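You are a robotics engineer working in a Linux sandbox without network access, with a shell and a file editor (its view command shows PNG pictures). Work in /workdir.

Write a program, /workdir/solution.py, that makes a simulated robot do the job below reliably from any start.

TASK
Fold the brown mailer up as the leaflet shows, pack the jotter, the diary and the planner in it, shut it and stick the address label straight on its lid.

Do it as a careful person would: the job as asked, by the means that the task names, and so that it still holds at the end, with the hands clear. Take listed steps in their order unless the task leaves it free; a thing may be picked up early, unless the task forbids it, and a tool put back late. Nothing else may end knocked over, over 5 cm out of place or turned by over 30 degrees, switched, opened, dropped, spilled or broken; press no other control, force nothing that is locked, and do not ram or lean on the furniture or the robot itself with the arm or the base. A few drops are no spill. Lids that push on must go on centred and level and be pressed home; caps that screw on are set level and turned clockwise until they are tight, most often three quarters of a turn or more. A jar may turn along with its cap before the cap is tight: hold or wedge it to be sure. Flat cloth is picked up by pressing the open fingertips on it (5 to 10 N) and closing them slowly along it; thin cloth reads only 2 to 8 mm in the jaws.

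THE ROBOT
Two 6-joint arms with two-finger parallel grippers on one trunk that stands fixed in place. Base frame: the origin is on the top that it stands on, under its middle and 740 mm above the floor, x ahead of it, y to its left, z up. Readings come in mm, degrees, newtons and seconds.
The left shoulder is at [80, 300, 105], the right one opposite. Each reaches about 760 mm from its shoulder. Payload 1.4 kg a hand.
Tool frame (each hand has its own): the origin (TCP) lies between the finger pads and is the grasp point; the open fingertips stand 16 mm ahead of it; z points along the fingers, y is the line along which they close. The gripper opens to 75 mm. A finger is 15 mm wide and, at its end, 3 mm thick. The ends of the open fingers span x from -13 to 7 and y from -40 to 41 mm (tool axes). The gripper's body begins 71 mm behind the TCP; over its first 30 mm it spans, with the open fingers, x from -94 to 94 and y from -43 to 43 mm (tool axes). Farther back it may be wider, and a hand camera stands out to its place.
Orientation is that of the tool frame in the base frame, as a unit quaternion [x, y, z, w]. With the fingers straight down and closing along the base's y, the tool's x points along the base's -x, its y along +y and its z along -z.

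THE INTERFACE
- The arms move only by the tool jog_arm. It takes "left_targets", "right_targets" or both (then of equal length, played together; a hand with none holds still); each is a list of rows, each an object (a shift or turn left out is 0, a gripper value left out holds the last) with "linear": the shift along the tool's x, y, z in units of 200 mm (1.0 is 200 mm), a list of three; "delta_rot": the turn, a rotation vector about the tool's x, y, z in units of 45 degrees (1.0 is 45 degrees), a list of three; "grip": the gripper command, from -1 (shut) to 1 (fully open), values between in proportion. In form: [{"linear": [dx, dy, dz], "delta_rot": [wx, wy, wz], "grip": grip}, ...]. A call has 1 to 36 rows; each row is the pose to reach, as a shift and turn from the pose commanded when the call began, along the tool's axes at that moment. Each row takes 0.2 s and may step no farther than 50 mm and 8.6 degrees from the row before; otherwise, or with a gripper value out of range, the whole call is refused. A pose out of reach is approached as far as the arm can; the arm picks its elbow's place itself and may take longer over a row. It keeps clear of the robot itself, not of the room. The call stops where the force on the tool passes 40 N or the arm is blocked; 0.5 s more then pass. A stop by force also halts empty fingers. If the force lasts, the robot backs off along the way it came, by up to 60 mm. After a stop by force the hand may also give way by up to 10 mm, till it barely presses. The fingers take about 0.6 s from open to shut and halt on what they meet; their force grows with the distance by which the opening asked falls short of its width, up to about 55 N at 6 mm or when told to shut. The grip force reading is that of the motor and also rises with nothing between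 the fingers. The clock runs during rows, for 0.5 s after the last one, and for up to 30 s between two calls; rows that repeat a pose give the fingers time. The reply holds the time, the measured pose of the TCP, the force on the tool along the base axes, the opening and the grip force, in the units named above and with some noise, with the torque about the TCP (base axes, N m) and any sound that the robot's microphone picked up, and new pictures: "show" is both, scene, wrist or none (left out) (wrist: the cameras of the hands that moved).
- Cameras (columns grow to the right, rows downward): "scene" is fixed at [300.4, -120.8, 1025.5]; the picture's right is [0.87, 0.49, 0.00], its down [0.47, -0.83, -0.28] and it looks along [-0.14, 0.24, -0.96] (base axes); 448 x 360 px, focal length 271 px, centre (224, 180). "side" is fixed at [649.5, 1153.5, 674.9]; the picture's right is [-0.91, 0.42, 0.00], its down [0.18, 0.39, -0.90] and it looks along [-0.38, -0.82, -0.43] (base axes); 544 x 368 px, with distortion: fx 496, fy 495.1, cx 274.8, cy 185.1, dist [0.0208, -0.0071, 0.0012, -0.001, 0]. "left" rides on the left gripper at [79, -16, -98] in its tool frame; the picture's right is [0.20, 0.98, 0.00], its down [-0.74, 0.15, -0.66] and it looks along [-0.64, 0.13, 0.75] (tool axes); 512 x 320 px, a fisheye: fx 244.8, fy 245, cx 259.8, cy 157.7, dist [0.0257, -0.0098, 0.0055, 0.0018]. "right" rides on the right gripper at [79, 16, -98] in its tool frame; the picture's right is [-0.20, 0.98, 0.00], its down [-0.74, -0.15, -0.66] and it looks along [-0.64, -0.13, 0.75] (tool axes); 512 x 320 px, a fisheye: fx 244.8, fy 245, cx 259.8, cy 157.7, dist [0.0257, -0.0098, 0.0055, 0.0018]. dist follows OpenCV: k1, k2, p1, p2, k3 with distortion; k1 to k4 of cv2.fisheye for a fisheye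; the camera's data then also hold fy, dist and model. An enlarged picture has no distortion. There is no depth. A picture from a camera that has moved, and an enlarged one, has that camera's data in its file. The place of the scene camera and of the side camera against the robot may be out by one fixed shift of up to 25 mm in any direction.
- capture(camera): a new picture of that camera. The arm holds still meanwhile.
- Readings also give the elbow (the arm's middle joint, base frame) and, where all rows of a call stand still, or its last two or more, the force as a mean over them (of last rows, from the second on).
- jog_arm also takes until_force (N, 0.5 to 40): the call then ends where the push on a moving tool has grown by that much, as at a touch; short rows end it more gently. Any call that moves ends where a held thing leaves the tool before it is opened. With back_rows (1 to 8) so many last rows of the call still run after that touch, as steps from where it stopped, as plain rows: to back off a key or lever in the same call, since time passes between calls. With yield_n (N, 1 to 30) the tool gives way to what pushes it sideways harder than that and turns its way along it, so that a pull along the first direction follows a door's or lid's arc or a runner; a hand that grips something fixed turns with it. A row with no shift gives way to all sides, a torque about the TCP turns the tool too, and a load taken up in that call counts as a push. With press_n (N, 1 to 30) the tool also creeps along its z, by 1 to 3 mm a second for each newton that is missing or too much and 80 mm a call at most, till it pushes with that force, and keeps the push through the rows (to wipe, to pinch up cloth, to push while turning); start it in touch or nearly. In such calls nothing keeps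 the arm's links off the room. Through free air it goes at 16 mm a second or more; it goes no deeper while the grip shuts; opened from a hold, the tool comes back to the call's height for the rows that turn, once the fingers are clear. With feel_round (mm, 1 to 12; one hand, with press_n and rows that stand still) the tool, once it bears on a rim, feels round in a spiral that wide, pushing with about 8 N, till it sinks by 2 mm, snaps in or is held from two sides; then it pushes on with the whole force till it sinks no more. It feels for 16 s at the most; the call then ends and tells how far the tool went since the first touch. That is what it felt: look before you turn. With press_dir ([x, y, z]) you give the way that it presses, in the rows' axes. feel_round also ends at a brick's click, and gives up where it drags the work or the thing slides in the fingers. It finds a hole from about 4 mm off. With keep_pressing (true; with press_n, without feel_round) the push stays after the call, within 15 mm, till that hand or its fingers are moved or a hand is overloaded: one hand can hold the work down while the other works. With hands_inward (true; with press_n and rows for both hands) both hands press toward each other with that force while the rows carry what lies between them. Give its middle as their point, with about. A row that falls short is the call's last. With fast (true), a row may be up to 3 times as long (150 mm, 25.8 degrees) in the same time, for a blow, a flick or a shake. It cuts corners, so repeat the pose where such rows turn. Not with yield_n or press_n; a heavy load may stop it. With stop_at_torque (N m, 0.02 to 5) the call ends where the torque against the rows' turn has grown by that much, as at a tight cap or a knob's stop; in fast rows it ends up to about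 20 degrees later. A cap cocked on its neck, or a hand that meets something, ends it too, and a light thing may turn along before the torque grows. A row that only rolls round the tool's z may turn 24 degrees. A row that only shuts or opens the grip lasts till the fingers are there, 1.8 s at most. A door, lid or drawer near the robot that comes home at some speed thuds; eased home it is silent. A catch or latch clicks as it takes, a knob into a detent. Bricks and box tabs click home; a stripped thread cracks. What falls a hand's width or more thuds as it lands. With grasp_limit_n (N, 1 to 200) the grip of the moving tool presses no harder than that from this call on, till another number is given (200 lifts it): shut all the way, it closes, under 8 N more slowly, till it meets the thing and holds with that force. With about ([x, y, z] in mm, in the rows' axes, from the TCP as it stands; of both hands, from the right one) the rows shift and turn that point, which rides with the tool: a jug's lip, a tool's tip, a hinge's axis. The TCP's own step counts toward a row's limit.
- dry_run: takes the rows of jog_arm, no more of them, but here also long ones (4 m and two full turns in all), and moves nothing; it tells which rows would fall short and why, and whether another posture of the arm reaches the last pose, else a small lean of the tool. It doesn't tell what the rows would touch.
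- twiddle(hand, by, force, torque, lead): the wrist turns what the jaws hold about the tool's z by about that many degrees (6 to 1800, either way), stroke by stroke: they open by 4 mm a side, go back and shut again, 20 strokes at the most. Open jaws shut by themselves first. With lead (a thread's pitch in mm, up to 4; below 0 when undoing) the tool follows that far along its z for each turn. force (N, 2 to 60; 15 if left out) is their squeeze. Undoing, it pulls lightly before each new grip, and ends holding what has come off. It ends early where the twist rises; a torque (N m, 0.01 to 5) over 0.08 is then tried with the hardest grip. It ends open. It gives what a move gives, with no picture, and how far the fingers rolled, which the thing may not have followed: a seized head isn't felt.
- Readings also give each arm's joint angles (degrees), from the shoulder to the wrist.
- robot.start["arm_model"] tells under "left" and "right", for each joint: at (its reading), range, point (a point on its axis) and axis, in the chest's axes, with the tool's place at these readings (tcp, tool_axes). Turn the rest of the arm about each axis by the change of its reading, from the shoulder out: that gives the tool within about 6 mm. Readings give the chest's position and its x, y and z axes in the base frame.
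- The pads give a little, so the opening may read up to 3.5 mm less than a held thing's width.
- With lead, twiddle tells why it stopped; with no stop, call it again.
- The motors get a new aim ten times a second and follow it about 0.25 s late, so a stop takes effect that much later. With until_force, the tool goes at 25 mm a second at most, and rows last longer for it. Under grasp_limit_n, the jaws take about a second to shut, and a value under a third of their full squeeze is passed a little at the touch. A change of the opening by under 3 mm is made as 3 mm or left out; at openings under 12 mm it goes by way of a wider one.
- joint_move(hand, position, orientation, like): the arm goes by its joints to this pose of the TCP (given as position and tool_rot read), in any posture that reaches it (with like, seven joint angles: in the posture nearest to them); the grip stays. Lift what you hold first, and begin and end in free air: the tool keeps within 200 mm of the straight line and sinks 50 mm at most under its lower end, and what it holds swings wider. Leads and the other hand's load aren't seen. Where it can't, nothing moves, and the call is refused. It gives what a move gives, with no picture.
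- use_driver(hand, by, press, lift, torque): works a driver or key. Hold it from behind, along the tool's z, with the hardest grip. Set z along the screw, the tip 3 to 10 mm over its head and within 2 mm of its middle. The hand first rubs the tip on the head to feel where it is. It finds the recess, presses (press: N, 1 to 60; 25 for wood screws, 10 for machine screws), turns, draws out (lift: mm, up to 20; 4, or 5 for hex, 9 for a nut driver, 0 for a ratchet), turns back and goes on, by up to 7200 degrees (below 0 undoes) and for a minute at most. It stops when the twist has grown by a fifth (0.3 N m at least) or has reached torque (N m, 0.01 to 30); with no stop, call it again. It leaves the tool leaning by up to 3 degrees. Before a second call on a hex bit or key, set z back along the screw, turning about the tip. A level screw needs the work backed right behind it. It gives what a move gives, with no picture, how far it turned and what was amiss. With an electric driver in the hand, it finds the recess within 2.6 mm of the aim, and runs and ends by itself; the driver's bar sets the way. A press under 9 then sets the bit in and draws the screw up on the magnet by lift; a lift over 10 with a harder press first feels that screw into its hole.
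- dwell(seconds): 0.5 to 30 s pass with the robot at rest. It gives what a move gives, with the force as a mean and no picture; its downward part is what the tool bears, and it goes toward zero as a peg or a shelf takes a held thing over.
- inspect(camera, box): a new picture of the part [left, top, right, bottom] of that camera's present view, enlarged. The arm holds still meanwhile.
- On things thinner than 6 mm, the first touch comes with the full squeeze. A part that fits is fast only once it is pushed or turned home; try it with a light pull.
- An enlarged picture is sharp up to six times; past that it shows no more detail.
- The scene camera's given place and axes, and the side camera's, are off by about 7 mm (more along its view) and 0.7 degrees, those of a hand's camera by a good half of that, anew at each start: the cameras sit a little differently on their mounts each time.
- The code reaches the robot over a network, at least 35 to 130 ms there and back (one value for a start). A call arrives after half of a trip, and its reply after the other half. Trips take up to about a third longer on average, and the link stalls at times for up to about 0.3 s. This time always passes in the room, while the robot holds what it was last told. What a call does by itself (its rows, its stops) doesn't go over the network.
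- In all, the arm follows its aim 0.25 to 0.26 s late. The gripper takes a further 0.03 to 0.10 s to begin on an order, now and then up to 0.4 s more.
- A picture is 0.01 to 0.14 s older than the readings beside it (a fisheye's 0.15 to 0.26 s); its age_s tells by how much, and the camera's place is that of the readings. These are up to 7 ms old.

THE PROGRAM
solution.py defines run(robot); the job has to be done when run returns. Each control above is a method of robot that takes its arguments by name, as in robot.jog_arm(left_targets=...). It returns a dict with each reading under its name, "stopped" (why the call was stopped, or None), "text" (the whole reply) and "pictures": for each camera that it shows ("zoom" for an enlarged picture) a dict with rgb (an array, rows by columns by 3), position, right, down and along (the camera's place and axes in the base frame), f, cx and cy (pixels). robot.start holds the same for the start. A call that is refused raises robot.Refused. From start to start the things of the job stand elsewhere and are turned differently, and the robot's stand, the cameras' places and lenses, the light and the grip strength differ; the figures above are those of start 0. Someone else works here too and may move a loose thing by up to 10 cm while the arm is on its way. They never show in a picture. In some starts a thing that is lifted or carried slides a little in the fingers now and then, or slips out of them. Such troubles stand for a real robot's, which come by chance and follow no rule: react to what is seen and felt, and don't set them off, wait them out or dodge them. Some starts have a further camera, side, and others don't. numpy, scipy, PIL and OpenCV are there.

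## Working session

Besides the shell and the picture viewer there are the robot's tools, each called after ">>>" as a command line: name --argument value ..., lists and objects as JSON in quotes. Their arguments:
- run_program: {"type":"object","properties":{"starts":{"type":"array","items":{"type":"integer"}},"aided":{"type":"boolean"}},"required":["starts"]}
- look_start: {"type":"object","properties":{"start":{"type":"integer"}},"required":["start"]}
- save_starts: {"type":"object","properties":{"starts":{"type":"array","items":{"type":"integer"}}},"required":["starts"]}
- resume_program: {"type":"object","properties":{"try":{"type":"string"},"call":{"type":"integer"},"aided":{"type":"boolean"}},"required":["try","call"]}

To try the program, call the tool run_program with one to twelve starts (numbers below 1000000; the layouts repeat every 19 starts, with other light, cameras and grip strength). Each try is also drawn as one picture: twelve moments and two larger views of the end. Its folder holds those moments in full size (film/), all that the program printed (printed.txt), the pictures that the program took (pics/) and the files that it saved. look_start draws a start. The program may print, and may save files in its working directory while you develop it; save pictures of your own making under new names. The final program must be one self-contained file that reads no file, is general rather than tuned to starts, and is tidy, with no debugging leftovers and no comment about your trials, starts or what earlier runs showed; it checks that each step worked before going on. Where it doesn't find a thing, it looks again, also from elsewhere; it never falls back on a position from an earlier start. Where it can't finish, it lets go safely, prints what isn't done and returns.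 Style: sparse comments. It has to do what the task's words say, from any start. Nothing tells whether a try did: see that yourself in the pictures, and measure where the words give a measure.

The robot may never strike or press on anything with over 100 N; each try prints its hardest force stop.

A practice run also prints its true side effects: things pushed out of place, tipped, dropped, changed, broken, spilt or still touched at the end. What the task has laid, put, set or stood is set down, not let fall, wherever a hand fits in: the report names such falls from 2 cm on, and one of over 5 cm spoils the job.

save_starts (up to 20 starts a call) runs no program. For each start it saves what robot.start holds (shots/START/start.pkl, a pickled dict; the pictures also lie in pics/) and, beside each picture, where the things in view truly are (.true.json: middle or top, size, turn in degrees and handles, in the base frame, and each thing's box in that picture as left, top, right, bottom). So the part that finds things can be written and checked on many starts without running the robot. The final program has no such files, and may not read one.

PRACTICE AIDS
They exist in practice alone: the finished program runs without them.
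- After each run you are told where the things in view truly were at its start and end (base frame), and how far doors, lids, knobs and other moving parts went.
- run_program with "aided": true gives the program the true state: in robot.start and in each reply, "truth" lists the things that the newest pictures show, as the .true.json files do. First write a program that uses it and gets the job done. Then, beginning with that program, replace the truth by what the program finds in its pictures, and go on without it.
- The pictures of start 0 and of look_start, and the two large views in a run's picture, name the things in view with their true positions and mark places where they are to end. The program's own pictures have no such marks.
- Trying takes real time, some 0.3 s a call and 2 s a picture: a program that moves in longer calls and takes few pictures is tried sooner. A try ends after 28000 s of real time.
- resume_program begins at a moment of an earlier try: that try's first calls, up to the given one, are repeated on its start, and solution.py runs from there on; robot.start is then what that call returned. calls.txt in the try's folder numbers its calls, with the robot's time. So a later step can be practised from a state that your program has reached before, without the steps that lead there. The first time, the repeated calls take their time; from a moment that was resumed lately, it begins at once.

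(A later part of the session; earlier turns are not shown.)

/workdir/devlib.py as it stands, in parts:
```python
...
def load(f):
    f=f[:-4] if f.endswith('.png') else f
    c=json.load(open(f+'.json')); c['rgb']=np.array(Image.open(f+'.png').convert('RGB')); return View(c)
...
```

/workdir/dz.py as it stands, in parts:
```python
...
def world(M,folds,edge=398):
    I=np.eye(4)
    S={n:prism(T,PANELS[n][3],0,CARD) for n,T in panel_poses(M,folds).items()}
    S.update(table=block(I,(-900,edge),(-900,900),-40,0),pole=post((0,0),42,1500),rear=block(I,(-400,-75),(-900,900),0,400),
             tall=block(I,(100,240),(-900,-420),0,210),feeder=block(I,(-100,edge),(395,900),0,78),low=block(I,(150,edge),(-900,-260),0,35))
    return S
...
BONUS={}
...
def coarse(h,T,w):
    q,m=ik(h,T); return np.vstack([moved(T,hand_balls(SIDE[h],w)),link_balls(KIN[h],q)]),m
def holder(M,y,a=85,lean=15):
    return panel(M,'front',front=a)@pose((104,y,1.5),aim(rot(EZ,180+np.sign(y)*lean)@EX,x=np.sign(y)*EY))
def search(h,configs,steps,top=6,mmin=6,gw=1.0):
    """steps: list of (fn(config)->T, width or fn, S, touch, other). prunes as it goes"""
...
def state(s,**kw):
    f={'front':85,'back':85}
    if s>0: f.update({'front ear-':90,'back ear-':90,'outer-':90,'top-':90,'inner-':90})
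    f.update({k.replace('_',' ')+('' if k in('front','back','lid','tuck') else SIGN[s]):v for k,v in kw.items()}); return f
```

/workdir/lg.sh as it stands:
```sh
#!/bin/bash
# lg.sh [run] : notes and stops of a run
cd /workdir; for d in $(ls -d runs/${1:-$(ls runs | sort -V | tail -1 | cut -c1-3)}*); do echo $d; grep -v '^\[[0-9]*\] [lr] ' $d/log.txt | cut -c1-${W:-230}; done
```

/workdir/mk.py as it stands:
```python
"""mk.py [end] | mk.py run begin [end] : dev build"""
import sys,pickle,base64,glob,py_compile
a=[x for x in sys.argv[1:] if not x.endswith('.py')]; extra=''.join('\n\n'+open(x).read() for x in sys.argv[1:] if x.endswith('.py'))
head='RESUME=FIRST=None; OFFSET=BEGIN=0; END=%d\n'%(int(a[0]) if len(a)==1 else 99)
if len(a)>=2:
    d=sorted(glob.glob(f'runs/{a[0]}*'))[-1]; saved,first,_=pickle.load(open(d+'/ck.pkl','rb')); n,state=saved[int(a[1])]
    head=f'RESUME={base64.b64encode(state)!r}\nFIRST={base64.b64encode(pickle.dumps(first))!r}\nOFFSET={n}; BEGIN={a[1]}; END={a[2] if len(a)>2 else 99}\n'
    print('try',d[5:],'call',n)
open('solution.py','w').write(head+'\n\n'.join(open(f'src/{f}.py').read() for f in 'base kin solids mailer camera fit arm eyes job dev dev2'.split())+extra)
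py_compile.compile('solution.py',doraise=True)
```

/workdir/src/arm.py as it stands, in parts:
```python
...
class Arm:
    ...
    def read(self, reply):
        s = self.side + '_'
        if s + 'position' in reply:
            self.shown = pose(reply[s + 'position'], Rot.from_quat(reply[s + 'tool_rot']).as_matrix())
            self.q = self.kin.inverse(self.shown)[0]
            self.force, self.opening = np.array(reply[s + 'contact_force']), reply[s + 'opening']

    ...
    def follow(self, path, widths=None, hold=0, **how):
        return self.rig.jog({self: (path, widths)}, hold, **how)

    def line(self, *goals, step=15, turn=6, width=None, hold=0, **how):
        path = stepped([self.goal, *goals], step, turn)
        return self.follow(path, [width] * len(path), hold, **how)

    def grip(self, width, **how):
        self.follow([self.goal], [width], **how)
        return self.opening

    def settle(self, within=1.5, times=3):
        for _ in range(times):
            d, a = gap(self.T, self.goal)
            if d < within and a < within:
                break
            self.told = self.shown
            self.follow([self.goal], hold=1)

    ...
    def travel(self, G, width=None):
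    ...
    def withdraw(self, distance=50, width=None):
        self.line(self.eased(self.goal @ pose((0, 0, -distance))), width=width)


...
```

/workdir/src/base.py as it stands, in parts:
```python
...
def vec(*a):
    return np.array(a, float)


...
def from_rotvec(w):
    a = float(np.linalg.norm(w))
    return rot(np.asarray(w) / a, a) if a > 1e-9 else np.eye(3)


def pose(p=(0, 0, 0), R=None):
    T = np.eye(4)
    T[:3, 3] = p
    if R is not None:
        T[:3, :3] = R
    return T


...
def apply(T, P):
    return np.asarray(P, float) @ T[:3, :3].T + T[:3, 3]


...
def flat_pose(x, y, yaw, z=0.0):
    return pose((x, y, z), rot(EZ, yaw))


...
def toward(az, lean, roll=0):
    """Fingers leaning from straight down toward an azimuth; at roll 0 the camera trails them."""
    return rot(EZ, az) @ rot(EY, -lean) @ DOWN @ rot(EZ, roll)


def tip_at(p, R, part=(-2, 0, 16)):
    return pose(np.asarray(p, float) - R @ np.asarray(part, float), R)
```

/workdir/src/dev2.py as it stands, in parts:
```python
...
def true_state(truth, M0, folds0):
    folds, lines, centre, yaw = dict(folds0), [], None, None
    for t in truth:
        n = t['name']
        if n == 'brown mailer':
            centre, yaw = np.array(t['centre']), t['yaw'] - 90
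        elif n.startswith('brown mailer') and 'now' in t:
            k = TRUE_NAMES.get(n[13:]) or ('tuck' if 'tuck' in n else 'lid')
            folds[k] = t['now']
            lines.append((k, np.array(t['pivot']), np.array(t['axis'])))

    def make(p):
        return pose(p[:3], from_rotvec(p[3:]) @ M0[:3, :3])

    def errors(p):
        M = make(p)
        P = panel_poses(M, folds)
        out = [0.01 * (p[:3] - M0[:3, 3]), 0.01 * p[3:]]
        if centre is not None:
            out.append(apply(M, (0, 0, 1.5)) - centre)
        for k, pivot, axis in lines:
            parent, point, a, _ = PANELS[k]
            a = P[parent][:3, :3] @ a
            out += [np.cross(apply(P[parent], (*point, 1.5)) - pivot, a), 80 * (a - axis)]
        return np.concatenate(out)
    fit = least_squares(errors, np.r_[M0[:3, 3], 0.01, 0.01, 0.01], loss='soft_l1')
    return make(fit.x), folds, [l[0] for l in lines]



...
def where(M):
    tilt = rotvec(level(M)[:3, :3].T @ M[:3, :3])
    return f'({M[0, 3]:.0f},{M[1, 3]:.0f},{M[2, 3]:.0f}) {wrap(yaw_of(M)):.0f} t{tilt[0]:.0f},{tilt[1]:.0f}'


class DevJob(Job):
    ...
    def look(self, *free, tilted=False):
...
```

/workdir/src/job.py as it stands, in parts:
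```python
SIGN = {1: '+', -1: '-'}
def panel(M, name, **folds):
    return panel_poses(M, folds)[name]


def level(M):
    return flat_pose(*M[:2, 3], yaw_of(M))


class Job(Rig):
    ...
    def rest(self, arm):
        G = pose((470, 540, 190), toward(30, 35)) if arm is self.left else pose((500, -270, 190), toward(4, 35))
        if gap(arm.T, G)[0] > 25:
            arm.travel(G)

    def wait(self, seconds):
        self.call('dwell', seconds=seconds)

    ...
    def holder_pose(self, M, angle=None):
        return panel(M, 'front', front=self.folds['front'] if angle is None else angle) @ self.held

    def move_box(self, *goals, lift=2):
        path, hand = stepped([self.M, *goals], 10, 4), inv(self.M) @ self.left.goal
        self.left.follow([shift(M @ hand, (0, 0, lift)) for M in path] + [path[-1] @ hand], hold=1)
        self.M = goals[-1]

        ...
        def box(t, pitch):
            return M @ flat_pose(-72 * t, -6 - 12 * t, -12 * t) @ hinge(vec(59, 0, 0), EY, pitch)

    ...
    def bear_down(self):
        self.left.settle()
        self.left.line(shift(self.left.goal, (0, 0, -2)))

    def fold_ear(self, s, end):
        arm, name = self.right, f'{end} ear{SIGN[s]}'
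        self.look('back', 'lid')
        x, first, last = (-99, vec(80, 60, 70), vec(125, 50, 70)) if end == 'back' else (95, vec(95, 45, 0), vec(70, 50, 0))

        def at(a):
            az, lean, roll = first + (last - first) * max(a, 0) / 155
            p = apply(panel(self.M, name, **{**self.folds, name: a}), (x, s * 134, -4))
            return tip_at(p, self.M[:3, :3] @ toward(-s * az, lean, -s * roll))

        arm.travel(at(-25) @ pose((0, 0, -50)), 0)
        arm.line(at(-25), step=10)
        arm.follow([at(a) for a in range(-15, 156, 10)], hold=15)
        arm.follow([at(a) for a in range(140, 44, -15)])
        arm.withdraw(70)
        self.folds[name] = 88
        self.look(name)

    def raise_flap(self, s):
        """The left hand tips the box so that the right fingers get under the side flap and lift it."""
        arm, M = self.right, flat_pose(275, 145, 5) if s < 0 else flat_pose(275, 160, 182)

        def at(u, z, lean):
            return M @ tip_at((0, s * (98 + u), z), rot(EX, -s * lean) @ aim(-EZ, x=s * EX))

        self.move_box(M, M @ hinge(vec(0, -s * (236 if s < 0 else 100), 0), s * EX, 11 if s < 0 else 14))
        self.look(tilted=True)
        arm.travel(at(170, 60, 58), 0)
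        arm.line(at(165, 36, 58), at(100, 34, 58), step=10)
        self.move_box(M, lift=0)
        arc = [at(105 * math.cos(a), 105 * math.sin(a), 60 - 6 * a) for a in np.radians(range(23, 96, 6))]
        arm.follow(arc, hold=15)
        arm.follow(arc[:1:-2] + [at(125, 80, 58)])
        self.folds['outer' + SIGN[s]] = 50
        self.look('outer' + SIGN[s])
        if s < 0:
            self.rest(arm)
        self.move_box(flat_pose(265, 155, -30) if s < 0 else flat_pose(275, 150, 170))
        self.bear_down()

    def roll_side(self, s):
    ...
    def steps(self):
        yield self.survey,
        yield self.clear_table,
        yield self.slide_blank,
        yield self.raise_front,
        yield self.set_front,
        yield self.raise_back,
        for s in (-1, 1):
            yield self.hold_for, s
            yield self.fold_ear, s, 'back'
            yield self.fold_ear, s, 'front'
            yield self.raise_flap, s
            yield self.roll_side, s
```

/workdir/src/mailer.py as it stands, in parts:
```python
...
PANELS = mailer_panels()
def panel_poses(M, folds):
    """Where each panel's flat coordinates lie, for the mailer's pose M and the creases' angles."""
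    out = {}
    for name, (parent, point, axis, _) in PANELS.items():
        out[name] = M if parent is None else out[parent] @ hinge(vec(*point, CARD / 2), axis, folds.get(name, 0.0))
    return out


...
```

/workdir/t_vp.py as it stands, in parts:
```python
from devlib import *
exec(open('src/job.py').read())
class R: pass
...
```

```bash
cd /workdir && cat devlib.py | head -60; cat > /tmp/a.py <<'E'
import pickle,numpy as np
for run in ('038','039'):
    log=pickle.load(open(f'runs/{run}_start1/log.pkl','rb'))
    for i,(n,kw,r) in enumerate(log):
        if r.get('truth') and n!='start':
            d={t['name'][13:]:t for t in r['truth'] if t['name'].startswith('brown mailer')}
            s=''
            for k in ('left back ear','right back ear','left front ear'):
                if k in d: s+=f" {k}: axis tilt {np.degrees(np.arccos(abs(d[k]['axis'][2]))):.1f}"
            print(run,i,r.get('clock'),d.get('back wall',{}).get('now'),d.get('',{}).get('tilt'),s)
E
python3 - < /tmp/a.py
```

```text
import json,pickle,glob,sys,os
from PIL import Image
for _f in ("base","kin","model","solids","mailer","camera","fit","arm","eyes","job","dev","dev2"): exec(open(f'/workdir/src/{_f}.py').read())
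def load(f):
    f=f[:-4] if f.endswith('.png') else f
    c=json.load(open(f+'.json')); c['rgb']=np.array(Image.open(f+'.png').convert('RGB')); return View(c)
def save(im,f='v/a.png'): Image.fromarray(im).save(f)
def tile(ims,cols):
    h=max(i.shape[0] for i in ims); w=max(i.shape[1] for i in ims)
    out=np.zeros((h*((len(ims)+cols-1)//cols),w*cols,3),'u1')
    for k,i in enumerate(ims): out[k//cols*h:k//cols*h+i.shape[0],k%cols*w:k%cols*w+i.shape[1]]=i if i.ndim==3 else i[...,None]
    return out
def truth0(i):
    T={}
    for f in glob.glob(f'/workdir/shots/{i}/pics/*.true.json'):
        for t in json.load(open(f))['things']: T.setdefault(t['name'],t)
    return T
def true_M(i):
    T=truth0(i); c=np.array(T['brown mailer']['centre'][:2]); return pose((*c,0),rot(EZ,T['brown mailer']['yaw']-90))
np.set_printoptions(precision=1,suppress=True,linewidth=200)
def overlay(v,C,M,folds,edges=None,k=1):
    im=(v.rgb*(0.6+0.4*v.clear[...,None])).astype('u1'); im=cv2.resize(im,None,fx=k,fy=k,interpolation=cv2.INTER_CUBIC)
    for n,T in panel_poses(M,folds).items():
        cv2.polylines(im,[np.round(((np.clip(v.project(apply(T,CORNERS[n]),C),-2e3,2e3)+.5)*k-.5)*16).astype('i4')],True,(0,255,255),1,cv2.LINE_AA,4)
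    if edges is not None:
        for a,b in (edges.found+.5)*k: cv2.circle(im,(int(a),int(b)),1,(255,0,0),-1)
    return im
def job_at(run, stage):
    """A job restored from a checkpoint, with no robot."""
    d=sorted(glob.glob(f'/workdir/runs/{run}*'))[-1]; saved,first,shots=pickle.load(open(d+'/ck.pkl','rb'))
    for p in first['pictures'].values(): p['rgb']=cv2.imdecode(p['rgb'],1)
    class R: start=first; say=print
    j=DevJob(R()); j.restore(saved[stage][1]); j.shots=shots; j.dir=d
    return j
def why(j, arm, G, opening=None, skip=()):
    """margin, and the nearest things"""
    q,m=arm.solve(G); b=arm.balls(q,opening); S=j.solids()
    names=['table','pole','rear','tall','low','feeder']+list(j.books)+list(PANELS)
    g=dict(zip(names,solid_gaps(S,b))); g['own']=ball_gap(b[:-15],j.columns[arm.side]); g['other']=ball_gap(b,arm.other.balls())
    return round(float(m)), [(k,round(float(v))) for k,v in sorted(g.items(),key=lambda t:t[1]) if k not in skip][:4]
038 1 None None 0  right back ear: axis tilt 90.0 left front ear: axis tilt 24.5
038 2 261.5 None 0  right back ear: axis tilt 90.0 left front ear: axis tilt 24.5
038 3 268.0 -0.0 0  right back ear: axis tilt 90.0 left front ear: axis tilt 24.5
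038 4 269.8 -0.0 0  right back ear: axis tilt 90.0 left front ear: axis tilt 24.5
038 5 270.9 -1.5 2  right back ear: axis tilt 90.0 left front ear: axis tilt 11.5
038 6 272.9 -0.0 0  right back ear: axis tilt 90.0 left front ear: axis tilt 11.5
038 7 276.4 10.3 10  left back ear: axis tilt 90.0 right back ear: axis tilt 90.0 left front ear: axis tilt 64.5
038 8 302.0 7.8 8  left back ear: axis tilt 90.0 right back ear: axis tilt 90.0 left front ear: axis tilt 66.4
038 9 305.1 -0.5 4  right back ear: axis tilt 86.6 left front ear: axis tilt 0.0
038 10 307.9 -0.5 21  right back ear: axis tilt 83.7 left front ear: axis tilt 19.9
038 11 None -0.5 21  right back ear: axis tilt 83.7 left front ear: axis tilt 19.9
038 12 308.8 -0.5 21  right back ear: axis tilt 83.7 left front ear: axis tilt 19.9
038 13 318.8 -0.5 21  left back ear: axis tilt 83.7
038 14 320.6 None 21  left back ear: axis tilt 83.7 left front ear: axis tilt 19.9
038 15 321.6 None 21  left back ear: axis tilt 83.7 left front ear: axis tilt 19.9
038 16 322.5 None 21  left back ear: axis tilt 83.7 left front ear: axis tilt 19.9
038 17 324.1 -0.5 21  left back ear: axis tilt 83.7
038 18 325.2 -0.6 21  left back ear: axis tilt 83.7
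038 19 326.4 -0.6 21  left back ear: axis tilt 83.7
038 20 327.7 -0.6 21  left back ear: axis tilt 83.7
038 21 335.3 -0.6 20  left back ear: axis tilt 83.7 left front ear: axis tilt 19.9
038 22 338.2 -1.0 35  left back ear: axis tilt 55.9 left front ear: axis tilt 41.4
038 23 346.0 138.8 26  left back ear: axis tilt 74.9 left front ear: axis tilt 27.1
038 24 347.6 144.8 33  left back ear: axis tilt 87.1 left front ear: axis tilt 33.9
038 25 None 145.0 32  left back ear: axis tilt 87.7 left front ear: axis tilt 33.9
038 26 378.4 146.1 32  left back ear: axis tilt 87.7 left front ear: axis tilt 33.9
038 27 381.9 92.5 4  left back ear: axis tilt 8.1 left front ear: axis tilt 0.0
038 28 382.9 86.1 0  left back ear: axis tilt 0.0 left front ear: axis tilt 0.0
038 29 384.2 85.5 0  left back ear: axis tilt 0.0 left front ear: axis tilt 0.0
038 30 391.8 None 0  left front ear: axis tilt 0.0
038 31 392.8 None 0  left front ear: axis tilt 0.0
038 32 None None 0  left front ear: axis tilt 0.0
038 33 393.6 None 0  left front ear: axis tilt 0.0
038 34 401.4 85.5 0  right back ear: axis tilt 0.0
038 35 402.3 85.5 0  right back ear: axis tilt 0.0
038 36 404.1 85.5 0  right back ear: axis tilt 0.0 left front ear: axis tilt 0.0
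038 37 405.2 83.7 0  right back ear: axis tilt 8.1 left front ear: axis tilt 0.0
038 38 407.0 83.3 0  right back ear: axis tilt 8.1 left front ear: axis tilt 0.0
038 39 407.8 83.3 0  right back ear: axis tilt 8.1 left front ear: axis tilt 0.0
038 40 None 83.3 0  right back ear: axis tilt 8.1 left front ear: axis tilt 0.0
038 41 408.8 83.3 0  right back ear: axis tilt 8.1 left front ear: axis tilt 0.0
038 42 415.8 None 0  left back ear: axis tilt 8.1 right back ear: axis tilt 8.1
038 43 417.5 None 0  left back ear: axis tilt 8.1 right back ear: axis tilt 8.1
038 44 424.7 69.0 0  left back ear: axis tilt 21.6 left front ear: axis tilt 0.0
038 45 426.6 None 0  left back ear: axis tilt 21.6 left front ear: axis tilt 0.0
038 46 428.2 None 0  left back ear: axis tilt 21.6 left front ear: axis tilt 0.0
038 47 None None 0  left back ear: axis tilt 21.6 left front ear: axis tilt 0.0
039 1 None None 0  left back ear: axis tilt 21.6 left front ear: axis tilt 0.0
039 2 432.2 None 0  right back ear: axis tilt 21.6 left front ear: axis tilt 0.0
039 3 434.0 None 0  left back ear: axis tilt 21.6 right back ear: axis tilt 21.6 left front ear: axis tilt 0.0
039 4 441.1 69.0 0  left back ear: axis tilt 21.6 left front ear: axis tilt 0.0
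039 5 443.1 None 0  left back ear: axis tilt 21.6 right back ear: axis tilt 21.6 left front ear: axis tilt 0.0
039 6 444.6 None 0  left back ear: axis tilt 21.6 right back ear: axis tilt 21.6 left front ear: axis tilt 0.0
039 7 None None 0  left back ear: axis tilt 21.6 right back ear: axis tilt 21.6 left front ear: axis tilt 0.0
039 8 446.9 None 12  left back ear: axis tilt 29.5 left front ear: axis tilt 11.5
039 9 None None 12  left back ear: axis tilt 29.5 left front ear: axis tilt 11.5
039 10 452.0 69.2 12  right back ear: axis tilt 29.5
039 11 454.6 None 12  left back ear: axis tilt 29.5 left front ear: axis tilt 11.5
039 12 456.3 None 2  left back ear: axis tilt 21.6 right back ear: axis tilt 21.6 left front ear: axis tilt 11.5
039 13 462.5 None 1  left back ear: axis tilt 21.6 left front ear: axis tilt 11.5
039 14 464.4 None 1  left back ear: axis tilt 21.6 right back ear: axis tilt 21.6 left front ear: axis tilt 11.5
039 15 None None 1  left back ear: axis tilt 21.6 right back ear: axis tilt 21.6 left front ear: axis tilt 11.5
039 16 468.9 69.3 1  right back ear: axis tilt 19.9 left front ear: axis tilt 11.5
039 17 471.6 73.6 0  right back ear: axis tilt 16.3 left front ear: axis tilt 11.5
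039 18 472.4 73.6 0  right back ear: axis tilt 16.3 left front ear: axis tilt 11.5
039 19 None 73.6 0  right back ear: axis tilt 16.3 left front ear: axis tilt 11.5
039 20 482.0 None 0  left back ear: axis tilt 16.3 right back ear: axis tilt 16.3 left front ear: axis tilt 11.5
039 21 482.9 None 0  left back ear: axis tilt 16.3 right back ear: axis tilt 16.3 left front ear: axis tilt 11.5
039 22 485.9 None 0  left back ear: axis tilt 16.3 left front ear: axis tilt 11.5
039 23 None None 0  left back ear: axis tilt 16.3 left front ear: axis tilt 11.5
039 24 487.9 None 0  left back ear: axis tilt 16.3 left front ear: axis tilt 11.5
039 25 495.5 73.6 0  left back ear: axis tilt 16.3 left front ear: axis tilt 14.1
039 26 None 73.6 0  left back ear: axis tilt 16.3 left front ear: axis tilt 14.1
039 27 497.1 74.0 0  left back ear: axis tilt 16.3 left front ear: axis tilt 11.5
039 28 498.0 74.3 0  left back ear: axis tilt 16.3 left front ear: axis tilt 11.5
039 29 499.6 None 0  left back ear: axis tilt 16.3 left front ear: axis tilt 11.5
039 30 500.7 None 0  left back ear: axis tilt 16.3 left front ear: axis tilt 11.5
039 31 502.1 None 0  left back ear: axis tilt 16.3 left front ear: axis tilt 11.5
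039 32 None None 0  left back ear: axis tilt 16.3 left front ear: axis tilt 11.5
```

```bash
cd /workdir && cat dz.py
```

```text
"""fast design search with the fine hand model"""
from devlib import *
import itertools
_F=dict(globals()); exec(open('/workdir/old/fine.py').read(),_F)
fine_hand=_F['hand_balls']; NF=2*len(_F['FINGER']); NB=len(fine_hand('left',0))
KIN={s[0]:Kinematics(ARM_MODEL[s],vec(0,0,105)) for s in ('left','right')}; SIDE={'l':'left','r':'right'}
_FH={}
def fh(h,w):
    k=(h,round(w))
    if k not in _FH: _FH[k]=fine_hand(SIDE[h],k[1])
    return _FH[k]
def ik(h,T):
    K=KIN[h]; q,s=K.inverse(T); return q,np.minimum(s,np.minimum(q-K.lo,K.hi-q).min(-1))
def balls(h,T,w):
    q,m=ik(h,T); return np.concatenate([moved(T,fh(h,w)),link_balls(KIN[h],q)],-2),m
def world(M,folds,edge=398):
    I=np.eye(4)
    S={n:prism(T,PANELS[n][3],0,CARD) for n,T in panel_poses(M,folds).items()}
    S.update(table=block(I,(-900,edge),(-900,900),-40,0),pole=post((0,0),42,1500),rear=block(I,(-400,-75),(-900,900),0,400),
             tall=block(I,(100,240),(-900,-420),0,210),feeder=block(I,(-100,edge),(395,900),0,78),low=block(I,(150,edge),(-900,-260),0,35))
    return S
COLS=np.array([(60,y,z,60) for y in (-300,300) for z in (20,60,100)],float)
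BONUS={}
def score(h,T,w,S,touch=(),other=None):
    """T stacked. margin, least gap, index of the nearest thing, names"""
    b,m=balls(h,T,w); names=list(S); A=np.array(list(S.values())); t=np.array([n in touch for n in names])
    g=np.concatenate([np.minimum(solid_gaps(A,b[i:i+200,NF:]),solid_gaps(A,b[i:i+200,:NF])+1000*t) for i in range(0,len(b),200)])
    extra=[ball_gap(b[:,:NB:3],COLS)]; names.append('col')
    if other is not None:
        o=other; extra.append(ball_gap(b[:,::4],o)-18); names.append('other')
    g=np.c_[(g,*extra)]+[BONUS.get(n.strip('+-'),0) for n in names]
    return m,g.min(1),np.array(names)[g.argmin(1)]
def coarse(h,T,w):
    q,m=ik(h,T); return np.vstack([moved(T,hand_balls(SIDE[h],w)),link_balls(KIN[h],q)]),m
def holder(M,y,a=85,lean=15):
    return panel(M,'front',front=a)@pose((104,y,1.5),aim(rot(EZ,180+np.sign(y)*lean)@EX,x=np.sign(y)*EY))
def search(h,configs,steps,top=6,mmin=6,gw=1.0):
    """steps: list of (fn(config)->T, width or fn, S, touch, other). prunes as it goes"""
    configs=list(configs); alive=np.arange(len(configs)); Ts=[np.array([st[0](c) for c in configs]) for st in steps]
    m=np.min([ik(h,T)[1] for T in Ts],0); alive=alive[m>=mmin]; g=np.full(len(configs),99.); what=np.full(len(configs),'',object)
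    for k,(st,T) in enumerate(zip(steps,Ts)):
        ws=np.array([st[1](configs[i]) if callable(st[1]) else st[1] for i in alive]).round()
        for w in set(ws):
            ix=alive[ws==w]; _,gg,nn=score(h,T[ix],w,*st[2:])
            for i,a,n in zip(ix,gg,nn):
                if a<g[i]: g[i],what[i]=a,f'{n}@{k}'
        alive=alive[g[alive]>-8]
    v=np.minimum(g*gw,m)
    return [(round(v[i]),configs[i],round(m[i]),round(g[i]),what[i]) for i in sorted(alive,key=lambda i:-v[i])[:top]]
def card_gap(M,folds,others=None):
    P=panel_poses(M,folds); p=np.vstack([apply(P[n],RIMS[n][0][::3]) for n in P]); p=p[p[:,2]>8]; p=np.c_[p,np.full(len(p),1.5)]
    g=solid_gaps([post((0,0),35,1500),post((0,0),58,25),post((70,300),58,150),post((70,-300),58,150)],p).min()
    return round(float(g if others is None else min(g,ball_gap(p,others))))
def state(s,**kw):
    f={'front':85,'back':85}
    if s>0: f.update({'front ear-':90,'back ear-':90,'outer-':90,'top-':90,'inner-':90})
    f.update({k.replace('_',' ')+('' if k in('front','back','lid','tuck') else SIGN[s]):v for k,v in kw.items()}); return f
```

```bash
cd /workdir && cat > /tmp/a.py <<'E'
from dz import *
for s,Ms in ((-1,[flat_pose(275,145,5),flat_pose(265,155,-30)]),(1,[flat_pose(275,160,168),flat_pose(275,150,170)])):
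  for M,outer in zip(Ms,(0,47)):
    other=coarse('l',holder(M,-s*72,88),3)[0]
    def fn(x,back=0):
        return lambda c: M@tip_at((x,s*80,46),toward(-s*c[0],c[1],-s*c[2]))@pose((0,0,-back))
    def W(b): return world(M,state(s,back=b,back_ear=80,front_ear=83,outer=outer))
    steps=[(fn(-96,45),0,W(68),(),other),(fn(-96),0,W(68),('back',),other),(fn(-80),0,W(72),('back',),other),(fn(-64),0,W(90),('back',),other)]
    r=search('r',itertools.product(range(30,100,10),range(40,91,10),range(-90,181,15)),steps,top=6)
    print(s,where(M),outer); [print('  ',x) for x in r]
E
python3 - < /tmp/a.py
```

```text
-1 (275,145,0) 5 t0,0 0
   (2, (50, 70, -45), 13, 2, 'table@1')
   (0, (60, 60, -90), 14, 0, 'wing-@2')
   (-1, (60, 70, -60), 7, -1, 'wing-@2')
   (-3, (90, 80, 45), 12, -3, 'back ear-@3')
   (-3, (80, 70, 105), 8, -3, 'back ear-@3')
   (-3, (90, 80, 60), 13, -3, 'back ear-@3')
-1 (265,155,0) -30 t0,0 47
1 (275,160,0) 168 t0,0 0
   (6, (50, 70, -45), 16, 6, 'back ear+@3')
   (6, (50, 70, -60), 15, 6, 'back ear+@3')
   (5, (50, 70, -75), 14, 5, 'back ear+@3')
   (5, (50, 70, -90), 14, 5, 'back ear+@2')
   (5, (50, 60, -90), 17, 5, 'back ear+@2')
   (4, (60, 80, -90), 9, 4, 'back ear+@3')
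1 (275,150,0) 170 t0,0 47
   (5, (50, 60, -90), 9, 5, 'back ear+@2')
   (4, (60, 80, -90), 8, 4, 'back ear+@3')
   (4, (60, 70, -90), 18, 4, 'back ear+@2')
   (4, (60, 80, -60), 8, 4, 'back ear+@3')
   (4, (60, 80, -75), 8, 4, 'back ear+@3')
   (3, (70, 80, -90), 13, 3, 'back ear+@2')
```

```bash
cd /workdir && cat > /tmp/a.py <<'E'
from dz import *
BONUS.update({'back':20,'lid':20,'wing':8,'back ear':20})
for s,Ms in ((-1,[flat_pose(275,145,5),flat_pose(265,155,-30)]),(1,[flat_pose(275,160,168),flat_pose(275,150,170)])):
  for M,outer in zip(Ms,(0,47)):
   for h in (85,):
    other=coarse('l',holder(M,-s*72,88),3)[0]
    def fn(b,back=0,off=9):
        return lambda c: tip_at(apply(panel(M,'back',back=b),(-59-h,s*80,-off)),M[:3,:3]@toward(-s*c[0],c[1],-s*c[2]))@pose((0,0,-back))
    def W(b): return world(M,state(s,back=b,back_ear=80,front_ear=83,outer=outer))
    steps=[(fn(62,45),0,W(68),(),other),(fn(62),0,W(68),('back',),other),(fn(78,0,3),0,W(78),('back','lid'),other),(fn(92,0,3),0,W(92),('back','lid'),other)]
    r=search('r',itertools.product(range(20,100,10),range(40,101,10),range(-120,181,15)),steps,top=5)
    print(s,where(M),outer); [print('  ',x) for x in r]
E
python3 - < /tmp/a.py
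```

```text
-1 (275,145,0) 5 t0,0 0
   (11, (50, 70, -15), 17, 11, 'wing-@3')
   (6, (70, 60, -105), 10, 6, 'wing-@2')
   (6, (60, 40, -105), 20, 6, 'wing-@1')
   (6, (60, 70, -30), 13, 6, 'wing-@2')
   (5, (70, 50, -105), 10, 5, 'wing-@2')
-1 (265,155,0) -30 t0,0 47
   (-2, (90, 50, 75), 26, -2, 'wing-@3')
   (-3, (90, 40, 90), 10, -3, 'wing-@3')
   (-3, (90, 50, 90), 11, -3, 'wing-@3')
   (-4, (90, 40, 75), 25, -4, 'wing-@3')
   (-5, (90, 40, 60), 40, -5, 'wing-@3')
1 (275,160,0) 168 t0,0 0
   (10, (50, 60, 180), 18, 10, 'wing+@2')
   (10, (50, 70, 180), 14, 10, 'table@1')
   (9, (50, 70, -15), 9, 11, 'wing+@3')
   (9, (60, 70, -45), 19, 9, 'wing+@3')
   (9, (60, 80, -30), 9, 10, 'wing+@3')
1 (275,150,0) 170 t0,0 47
   (11, (50, 60, 165), 12, 11, 'wing+@3')
   (10, (50, 60, 180), 10, 10, 'wing+@2')
   (9, (60, 70, -45), 18, 9, 'wing+@3')
   (8, (60, 70, -60), 18, 8, 'wing+@2')
   (8, (70, 80, -30), 13, 8, 'wing+@3')
```

```bash
cd /workdir && python3 - <<'E'
s=open('src/job.py').read()
s=s.replace('''    def raise_flap(self, s):''','''    def right_back(self, s):
        """Folding its ear has pushed the back wall outward: a push from behind sets it upright again."""
        arm = self.right

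        def at(a, off):
            p = apply(panel(self.M, 'back', back=a), (-144, s * 78, -off))
            return tip_at(p, self.M[:3, :3] @ toward(-s * 50, 70, s * 15))

        self.look('back', 'lid')
        start = at(self.folds['back'] - 6, 9)
        arm.travel(start @ pose((0, 0, -45)), 0)
        arm.line(start, at(80, 3), at(99, 3), step=10, hold=3)
        arm.line(at(75, 9), at(75, 9) @ pose((0, 0, -45)))
        self.folds['back'] = 86
        self.look('back', 'lid')

    def raise_flap(self, s):''')
s=s.replace('''        self.move_box(flat_pose(265, 155, -30) if s < 0 else flat_pose(275, 150, 170))
        self.bear_down()
''','''        self.move_box(flat_pose(265, 155, -30) if s < 0 else flat_pose(275, 150, 170))
        self.regrip(90)
''')
s=s.replace('''    def fold_ear(self''','''    def regrip(self, angle):
        """The wall turns a little between the pads whenever they bear the box."""
        self.left.grip(30)
        self.look('front')
        self.M, self.folds['front'] = level(self.M), angle
        self.left.line(self.holder_pose(self.M))
        self.left.settle()
        self.left.grip(0)
        self.bear_down()

    def fold_ear(self''')
s=s.replace('''            yield self.raise_flap, s''','''            yield self.right_back, s
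            yield self.raise_flap, s''')
open('src/job.py','w').write(s)
s=open('src/dev2.py').read()
s=s.replace('''    def make(p):
        return pose(p[:3], from_rotvec(p[3:]) @ M0[:3, :3])

    def errors(p):
        M = make(p)
        P = panel_poses(M, folds)
        out = [0.01 * (p[:3] - M0[:3, 3]), 0.01 * p[3:]]''','''    seen = [l[0] for l in lines]
    hidden = sorted({PANELS[k][0] for k in seen} | {PANELS[PANELS[k][0]][0] for k in seen if PANELS[k][0] != 'base'} - {'base'})
    hidden = [k for k in hidden if k not in seen and k != 'base']
    start = np.array([folds.get(k, 0.0) for k in hidden])

    def make(p):
        folds.update(zip(hidden, start + p[6:]))
        return pose(p[:3], from_rotvec(p[3:6]) @ M0[:3, :3])

    def errors(p):
        M = make(p)
        P = panel_poses(M, folds)
        out = [0.01 * (p[:3] - M0[:3, 3]), 0.01 * p[3:6], 0.03 * p[6:]]''')
s=s.replace("np.r_[M0[:3, 3], 0.01, 0.01, 0.01], loss","np.r_[M0[:3, 3], np.full(3 + len(hidden), 0.01)], loss")
s=s.replace("return make(fit.x), folds, [l[0] for l in lines]","return make(fit.x), folds, seen + hidden")
open('src/dev2.py','w').write(s)
E
python3 mk.py 039 9 12
```

```text
try 039_start1 call 168
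```

>>> resume_program --try "039_start1" --call 168 --aided true

```text
start 1: the program ran to its end; ended at 537 s after 40 calls; force stops 0; side effects: order left inner is still touched; picture: runs/040_start1/film.png
truly, at the start (base frame, mm): brown mailer middle [240.0, 153.0, 2.0], turned 84.0 degrees; jotter middle [303.0, -129.0, 8.0], turned 105.0 degrees; brown mailer inside top [236.0, 154.0, 3.0], turned 84.0 degrees; diary middle [193.0, -196.0, 8.0], turned 93.0 degrees; planner middle [83.0, -112.0, 8.0], turned 106.0 degrees; address label middle [217.0, 475.0, 75.0], turned 107.0 degrees; brown mailer right front ear middle [341.0, 265.0, 2.0], turned to -0.0 degrees (shut 90.0, open 0.0); spare roller middle [258.0, -350.0, 17.0], turned 90.0 degrees; brown mailer right wall top middle [256.0, 319.0, 2.0], turned to 0.0 degrees (shut 90.0, open 0.0); brown mailer right outer wall middle [253.0, 284.0, 2.0], turned to -0.0 degrees (shut 90.0, open 0.0); brown mailer right inner wall middle [259.0, 354.0, 2.0], turned to 0.0 degrees (shut 90.0, open 0.0); brown mailer front wall middle [331.0, 144.0, 2.0], turned to 0.0 degrees (shut 90.0, open 0.0); brown mailer right back ear middle [162.0, 283.0, 2.0], turned to 0.0 degrees (shut 90.0, open 0.0); nylon spacer middle [198.0, -500.0, 122.0], turned 90.0 degrees; rubber roller middle [198.0, -500.0, 145.0], turned 90.0 degrees; worn roller middle [198.0, -500.0, 99.0], turned 90.0 degrees
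truly, at the end (base frame, mm): brown mailer middle [265.0, 148.0, 2.0], turned 61.0 degrees; jotter middle [336.0, -486.0, 8.0], turned 90.0 degrees; brown mailer inside top [261.0, 150.0, 3.0], turned 61.0 degrees; diary middle [338.0, -403.0, 8.0], turned 90.0 degrees; planner middle [338.0, -316.0, 8.0], turned 89.0 degrees; address label middle [217.0, 475.0, 75.0], turned 107.0 degrees; brown mailer left inner wall middle [217.0, 61.0, 73.0], turned to 70.9 degrees (shut 90.0, open 0.0); brown mailer left front ear middle [248.0, 47.0, 33.0], turned to 86.6 degrees (shut 90.0, open 0.0); brown mailer left wall top middle [202.0, 34.0, 62.0], turned to 33.5 degrees (shut 90.0, open 0.0); brown mailer right front ear middle [380.0, 222.0, 33.0], turned to -10.9 degrees (shut 90.0, open 0.0); brown mailer left outer wall middle [209.0, 48.0, 30.0], turned to 60.3 degrees (shut 90.0, open 0.0); brown mailer left back ear middle [183.0, 81.0, 37.0], turned to 81.6 degrees (shut 90.0, open 0.0); brown mailer front wall middle [317.0, 119.0, 34.0], turned to 88.3 degrees (shut 90.0, open 0.0); brown mailer right outer wall middle [328.0, 263.0, 2.0], turned to 0.2 degrees (shut 90.0, open 0.0); brown mailer left lid wing middle [137.0, 92.0, 122.0], turned to 0.1 degrees (shut 90.0, open 0.0); brown mailer right wall top middle [346.0, 294.0, 2.0], turned to 1.1 degrees (shut 90.0, open 0.0)
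truly, parts that move: brown mailer right front ear turns from 90 (shut) to 0 (open) degrees: -0 at the start, -10.9 to -0 on the way, -10.9 at the end; brown mailer right wall top turns from 90 (shut) to 0 (open) degrees: 0 at the start, 0 to 1.9 on the way, 1.1 at the end; brown mailer right outer wall turns from 90 (shut) to 0 (open) degrees: -0 at the start, -0 to 4.4 on the way, 0.2 at the end; brown mailer right inner wall turns from 90 (shut) to 0 (open) degrees: 0 at the start, 0 to 1.6 on the way, 1.2 at the end; brown mailer front wall turns from 90 (shut) to 0 (open) degrees: 0 at the start, 0 to 90.1 on the way, 88.3 at the end; brown mailer right back ear turns from 90 (shut) to 0 (open) degrees: 0 at the start, -10.7 to 0 on the way, -10.6 at the end; brown mailer left inner wall turns from 90 (shut) to 0 (open) degrees: 0.2 at the start, 0.2 to 123.9 on the way, 70.9 at the end; brown mailer left wall top turns from 90 (shut) to 0 (open) degrees: 0.4 at the start, 0.3 to 53.6 on the way, 33.5 at the end
```

```bash
cd /workdir && ./lg.sh | sed 's/was.*is //'
```

```text
runs/040_start1
[168] #### stage 9 right_back[-1]
[169] # look 170 (272,147,1) 5 t-0,0 fe+=-11 fe-=83 f=85 b=69 be-=76 be+=-11
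[174] # look 175 (273,146,0) 5 t-0,-0 fe+=-11 f=85 b=86 be-=76 be+=-11 l=-2
[174] #### stage 10 raise_flap[-1]
[176] # look 177 (276,148,34) 5 t-10,-7 fe+=-11 o+=4 f=78 b=83 be-=76 be+=-11 l=-3
[184] # look 185 (276,145,0) 5 t-0,0 fe+=-11 f=79 b=78 o-=47 be-=77 be+=-11
[189] # look 190 (263,153,0) -29 t0,-0 fe+=-11 fe-=83 f=78 b=78 be+=-11 l=-3
[193] #### stage 11 roll_side[-1]
[194] # look 195 (262,156,0) -29 t-0,-0 fe+=-11 fe-=86 f=90 b=78 be+=-11 l=-3
[199] # look 200 (262,156,0) -29 t0,-0 fe+=-11 fe-=90 i-=8 t-=10 f=90 b=76 o-=90 be-=91 l=-3
[202] # look 203 (263,157,0) -29 t0,-0 fe+=-11 fe-=90 i-=119 t-=51 f=90 b=78 o-=90 be-=90 l=-3
[208] # look 209 (263,156,0) -28 t-0,-0 fe+=-11 fe-=87 i-=71 t-=34 f=88 b=79 o-=60 be-=82 l=-3
```

```bash
cd /workdir && cat > /tmp/a.py <<'E'
from dz import *
log=pickle.load(open('runs/038_start1/log.pkl','rb'))
for i in (44,45):
    print([(t['name'][13:],t['now']) for t in log[i][2]['truth'] if 'now' in t and abs(t['now'])>2])
BONUS.update({'back':20,'lid':20,'wing':8,'back ear':20})
for s,Ms in ((-1,[flat_pose(275,145,5),flat_pose(285,145,-10)]),(1,[flat_pose(275,160,182)])):
  for M in Ms:
    h=85; outer=50
    other=coarse('l',holder(M,-s*72,88),3)[0]
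    def fn(b,back=0,off=9):
        return lambda c: tip_at(apply(panel(M,'back',back=b),(-59-h,s*78,-off)),M[:3,:3]@toward(-s*c[0],c[1],-s*c[2]))@pose((0,0,-back))
    def W(b): return world(M,state(s,back=b,back_ear=80,front_ear=83,outer=outer))
    steps=[(fn(62,45),0,W(68),(),other),(fn(62),0,W(68),('back',),other),(fn(78,0,3),0,W(78),('back','lid'),other),(fn(92,0,3),0,W(92),('back','lid'),other)]
    r=search('r',itertools.product(range(20,100,10),range(40,101,10),range(-120,181,15)),steps,top=4)
    print(s,where(M),outer); [print('  ',x) for x in r]
BONUS.clear()
print('ears')
for s,M in ((-1,flat_pose(275,145,5)),(1,flat_pose(275,160,168))):
    other=coarse('l',holder(M,-s*72,88),3)[0]
    for end,x in (('back',-99),('back',-90),('front',95)):
        n=f'{end} ear{SIGN[s]}'
        f=state(s,back=68 if end=='back' else 70); f[n]=165
        def fn(c): return tip_at(apply(panel(M,n,**f),(x,s*138,-4)),M[:3,:3]@toward(-s*c[0],c[1],-s*c[2]))
        r=search('r',itertools.product(range(50,171,10),range(20,71,10),range(-120,181,15)),[(fn,0,world(M,f),(n,),other)],top=3)
        print(s,end,x,r)
E
python3 - < /tmp/a.py
```

```text
[('left back ear', 136.5), ('right front ear', -10.7), ('front wall', 84.9), ('back wall', 69.0), ('left front ear', -10.7), ('lid', -4.1)]
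[('left back ear', 76.6), ('right front ear', -10.7), ('front wall', 84.9), ('left front ear', -10.7)]
-1 (275,145,0) 5 t0,0 50
   (11, (50, 70, -15), 17, 11, 'wing-@2')
   (6, (70, 60, -105), 10, 6, 'wing-@2')
   (6, (70, 60, -90), 15, 6, 'wing-@2')
   (6, (70, 50, -105), 10, 6, 'wing-@2')
-1 (285,145,0) -10 t0,0 50
   (0, (70, 70, 15), 18, 0, 'wing-@2')
   (-1, (90, 70, -75), 10, -1, 'wing-@1')
   (-1, (80, 50, -105), 17, -1, 'pole@0')
   (-1, (70, 70, -30), 20, -1, 'wing-@2')
1 (275,160,0) -178 t0,0 50
   (7, (70, 80, -45), 8, 7, 'wing+@3')
   (7, (70, 80, -30), 8, 7, 'wing+@2')
   (7, (70, 80, -60), 8, 7, 'wing+@2')
   (7, (70, 80, -105), 8, 7, 'wing+@2')
ears
-1 back -99 [(14, (140, 50, 15), 19, 14, 'back@0'), (14, (140, 40, 30), 19, 14, 'back@0'), (14, (130, 40, 15), 32, 14, 'back@0')]
-1 back -90 [(14, (140, 50, 15), 20, 14, 'back@0'), (14, (130, 40, 15), 34, 14, 'back@0'), (13, (140, 30, 30), 20, 13, 'back@0')]
-1 front 95 [(13, (60, 50, -15), 56, 13, 'front@0'), (13, (50, 50, -30), 55, 13, 'front@0'), (13, (50, 50, -15), 56, 13, 'front@0')]
1 back -99 [(14, (130, 40, 15), 68, 14, 'back@0'), (13, (120, 50, 0), 57, 13, 'back@0'), (13, (140, 40, 15), 64, 13, 'back@0')]
1 back -90 [(14, (130, 40, 15), 70, 14, 'back@0'), (13, (120, 50, 0), 56, 13, 'back@0'), (13, (120, 30, 15), 54, 13, 'back@0')]
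1 front 95 [(13, (60, 50, -15), 51, 13, 'front@0'), (13, (50, 50, -30), 45, 13, 'front@0'), (13, (50, 50, -15), 45, 13, 'front@0')]
```

```bash
cd /workdir && cat > /tmp/a.py <<'E'
from dz import *
for s,M in ((-1,flat_pose(275,145,5)),(1,flat_pose(275,160,168))):
    other=coarse('l',holder(M,-s*72,88),3)[0]
    for end,x,first in (('back',-99,vec(80,60,70)),('front',95,vec(95,45,0))):
        n=f'{end} ear{SIGN[s]}'; steps=[]
        for a in (168,140,110,80,40,0):
            f=state(s,back=np.interp(a,(90,160),(84,68 if s<0 else 78)) if end=='back' else 70); f[n]=a
            if end=='front': f['back ear'+SIGN[s]]=88
            def fn(c,a=a,f=f):
                az,lean,roll=first+(np.array(c)-first)*a/165
                return tip_at(apply(panel(M,n,**f),(x,s*136,-4)),M[:3,:3]@toward(-s*az,lean,-s*roll))
            steps.append((fn,0,world(M,f),(n,),other))
        r=search('r',itertools.product(range(50,171,10),range(30,71,10),range(-45,106,15)),steps,top=5)
        print(s,end,x,r)
E
python3 - < /tmp/a.py
```

```text
-1 back -99 [(11, (140, 50, 15), 18, 11, 'back@0'), (11, (140, 40, 30), 19, 11, 'back@0'), (11, (140, 60, 15), 13, 11, 'back@0'), (11, (130, 40, 15), 23, 11, 'back@0'), (11, (140, 50, 30), 17, 11, 'back@0')]
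-1 front 95 [(10, (60, 50, -15), 48, 10, 'front@0'), (10, (50, 50, -15), 48, 10, 'front@0'), (10, (70, 40, -15), 48, 10, 'front@0'), (10, (70, 50, -15), 48, 10, 'front@0'), (9, (70, 50, 0), 48, 9, 'front@0')]
1 back -99 [(11, (160, 60, -30), 17, 11, 'back@0'), (11, (130, 50, 15), 17, 11, 'back@0'), (10, (170, 50, -15), 17, 10, 'back@0'), (10, (120, 50, 15), 17, 10, 'back@0'), (10, (170, 50, 0), 17, 10, 'back@0')]
1 front 95 [(10, (60, 50, -15), 36, 10, 'front@0'), (10, (50, 50, -15), 36, 10, 'front@0'), (10, (70, 40, -15), 36, 10, 'front@0'), (10, (70, 50, -15), 36, 10, 'front@0'), (9, (70, 50, 0), 36, 9, 'front@0')]
```

```bash
cd /workdir && python3 - <<'E'
s=open('src/job.py').read()
a=s.index('    def fold_ear(self'); b=s.index('    def right_back')
s=s[:a]+'''    def fold_ear(self, s, end):
        arm, name = self.right, f'{end} ear{SIGN[s]}'
        self.look('back', 'lid')
        x, first, last = (-99, vec(80, 60, 70), vec(135, 50, 20)) if end == 'back' else (95, vec(95, 45, 0), vec(62, 50, -12))
        wall = self.folds[end]

        def at(a):
            az, lean, roll = first + (last - first) * max(a, 0) / 165
            folds = {name: a, end: np.interp(a, (90, 160), (wall, min(wall, 68) if end == 'back' and s < 0 else wall - 2))}
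            p = apply(panel(self.M, name, **folds), (x, s * 136, -4))
            return tip_at(p, self.M[:3, :3] @ toward(-s * az, lean, -s * roll))

        arm.travel(at(-30) @ pose((0, 0, -50)), 0)
        arm.line(at(-30), step=10)
        arm.follow([at(a) for a in range(-22, 169, 10)])
        self.look(name)
        self.wait(20)
        arm.follow([at(a) for a in range(155, 49, -15)])
        arm.withdraw(70)
        self.folds[name] = 90
        self.look(name)

'''+s[b:]
s=s.replace("toward(-s * 50, 70, s * 15))","(toward(50, 70, -15) if s < 0 else toward(-60, 70, 45)))")
s=s.replace('''        self.look('outer' + SIGN[s])
        if s < 0:
            self.rest(arm)
        self.move_box(flat_pose(265, 155, -30) if s < 0 else flat_pose(275, 150, 170))
        self.regrip(90)
''','''        self.look('outer' + SIGN[s])
''')
s=s.replace('''        self.look('back', 'lid')
        start = at(''','''        self.move_box(flat_pose(275, 145, 5) if s < 0 else flat_pose(275, 150, 170))
        self.regrip(90)
        self.look('back', 'lid')
        start = at(''')
s=s.replace('''        self.folds['back'] = 86
        self.look('back', 'lid')
''','''        self.folds['back'] = 86
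        self.look('back', 'lid')
        if s < 0:
            self.rest(arm)
            self.move_box(flat_pose(265, 155, -30))
            self.regrip(90)
''')
s=s.replace('''            yield self.right_back, s
            yield self.raise_flap, s''','''            yield self.raise_flap, s
            yield self.right_back, s''')
open('src/job.py','w').write(s)
E
python3 mk.py 038 7 12
```

```text
try 038_start1 call 153
```

>>> resume_program --try "038_start1" --call 153 --aided true

```text
start 1: the program ran to its end; ended at 508 s after 35 calls; force stops 0; side effects: order front is still touched; picture: runs/041_start1/film.png
truly, at the start (base frame, mm): brown mailer middle [240.0, 153.0, 2.0], turned 84.0 degrees; jotter middle [303.0, -129.0, 8.0], turned 105.0 degrees; brown mailer inside top [236.0, 154.0, 3.0], turned 84.0 degrees; diary middle [193.0, -196.0, 8.0], turned 93.0 degrees; planner middle [83.0, -112.0, 8.0], turned 106.0 degrees; address label middle [217.0, 475.0, 75.0], turned 107.0 degrees; brown mailer right front ear middle [341.0, 265.0, 2.0], turned to -0.0 degrees (shut 90.0, open 0.0); spare roller middle [258.0, -350.0, 17.0], turned 90.0 degrees; brown mailer right wall top middle [256.0, 319.0, 2.0], turned to 0.0 degrees (shut 90.0, open 0.0); brown mailer right outer wall middle [253.0, 284.0, 2.0], turned to -0.0 degrees (shut 90.0, open 0.0); brown mailer right inner wall middle [259.0, 354.0, 2.0], turned to 0.0 degrees (shut 90.0, open 0.0); brown mailer front wall middle [331.0, 144.0, 2.0], turned to 0.0 degrees (shut 90.0, open 0.0); brown mailer right back ear middle [162.0, 283.0, 2.0], turned to 0.0 degrees (shut 90.0, open 0.0); nylon spacer middle [198.0, -500.0, 122.0], turned 90.0 degrees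; rubber roller middle [198.0, -500.0, 145.0], turned 90.0 degrees; worn roller middle [198.0, -500.0, 99.0], turned 90.0 degrees
truly, at the end (base frame, mm): brown mailer middle [276.0, 137.0, 2.0], turned 95.0 degrees; jotter middle [336.0, -486.0, 8.0], turned 90.0 degrees; diary middle [338.0, -403.0, 8.0], turned 90.0 degrees; planner middle [338.0, -316.0, 8.0], turned 89.0 degrees; address label middle [217.0, 475.0, 75.0], turned 107.0 degrees; brown mailer right front ear middle [330.0, 263.0, 33.0], turned to -10.8 degrees (shut 90.0, open 0.0); brown mailer left inner wall middle [291.0, -32.0, 77.0], turned to 1.3 degrees (shut 90.0, open 0.0); brown mailer front wall middle [335.0, 142.0, 34.0], turned to 90.2 degrees (shut 90.0, open 0.0); brown mailer right outer wall middle [266.0, 268.0, 2.0], turned to 0.2 degrees (shut 90.0, open 0.0); brown mailer left wall top middle [289.0, -8.0, 51.0], turned to 1.2 degrees (shut 90.0, open 0.0); brown mailer right wall top middle [263.0, 304.0, 2.0], turned to 1.1 degrees (shut 90.0, open 0.0); brown mailer left outer wall middle [287.0, 17.0, 25.0], turned to 45.7 degrees (shut 90.0, open 0.0); brown mailer right back ear middle [192.0, 252.0, 29.0], turned to -9.0 degrees (shut 90.0, open 0.0); brown mailer right inner wall middle [260.0, 339.0, 3.0], turned to 1.2 degrees (shut 90.0, open 0.0); brown mailer back wall middle [206.0, 132.0, 32.0], turned to 68.3 degrees (shut 90.0, open 0.0); brown mailer left back ear middle [238.0, 41.0, 40.0], turned to 94.3 degrees (shut 90.0, open 0.0)
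truly, parts that move: brown mailer right front ear turns from 90 (shut) to 0 (open) degrees: -0 at the start, -29.4 to -0 on the way, -10.8 at the end; brown mailer right wall top turns from 90 (shut) to 0 (open) degrees: 0 at the start, 0 to 2 on the way, 1.1 at the end; brown mailer right outer wall turns from 90 (shut) to 0 (open) degrees: -0 at the start, -0 to 4.7 on the way, 0.2 at the end; brown mailer right inner wall turns from 90 (shut) to 0 (open) degrees: 0 at the start, 0 to 1.7 on the way, 1.2 at the end; brown mailer front wall turns from 90 (shut) to 0 (open) degrees: 0 at the start, 0 to 148.7 on the way, 90.2 at the end; brown mailer right back ear turns from 90 (shut) to 0 (open) degrees: 0 at the start, -10.8 to 0.8 on the way, -9 at the end; brown mailer left front ear turns from 90 (shut) to 0 (open) degrees: -1.4 at the start, -29.4 to 165.5 on the way, 99 at the end; brown mailer right lid wing turns from 90 (shut) to 0 (open) degrees: 0.1 at the start, 0.1 to 1 on the way, 1 at the end
EXC
```

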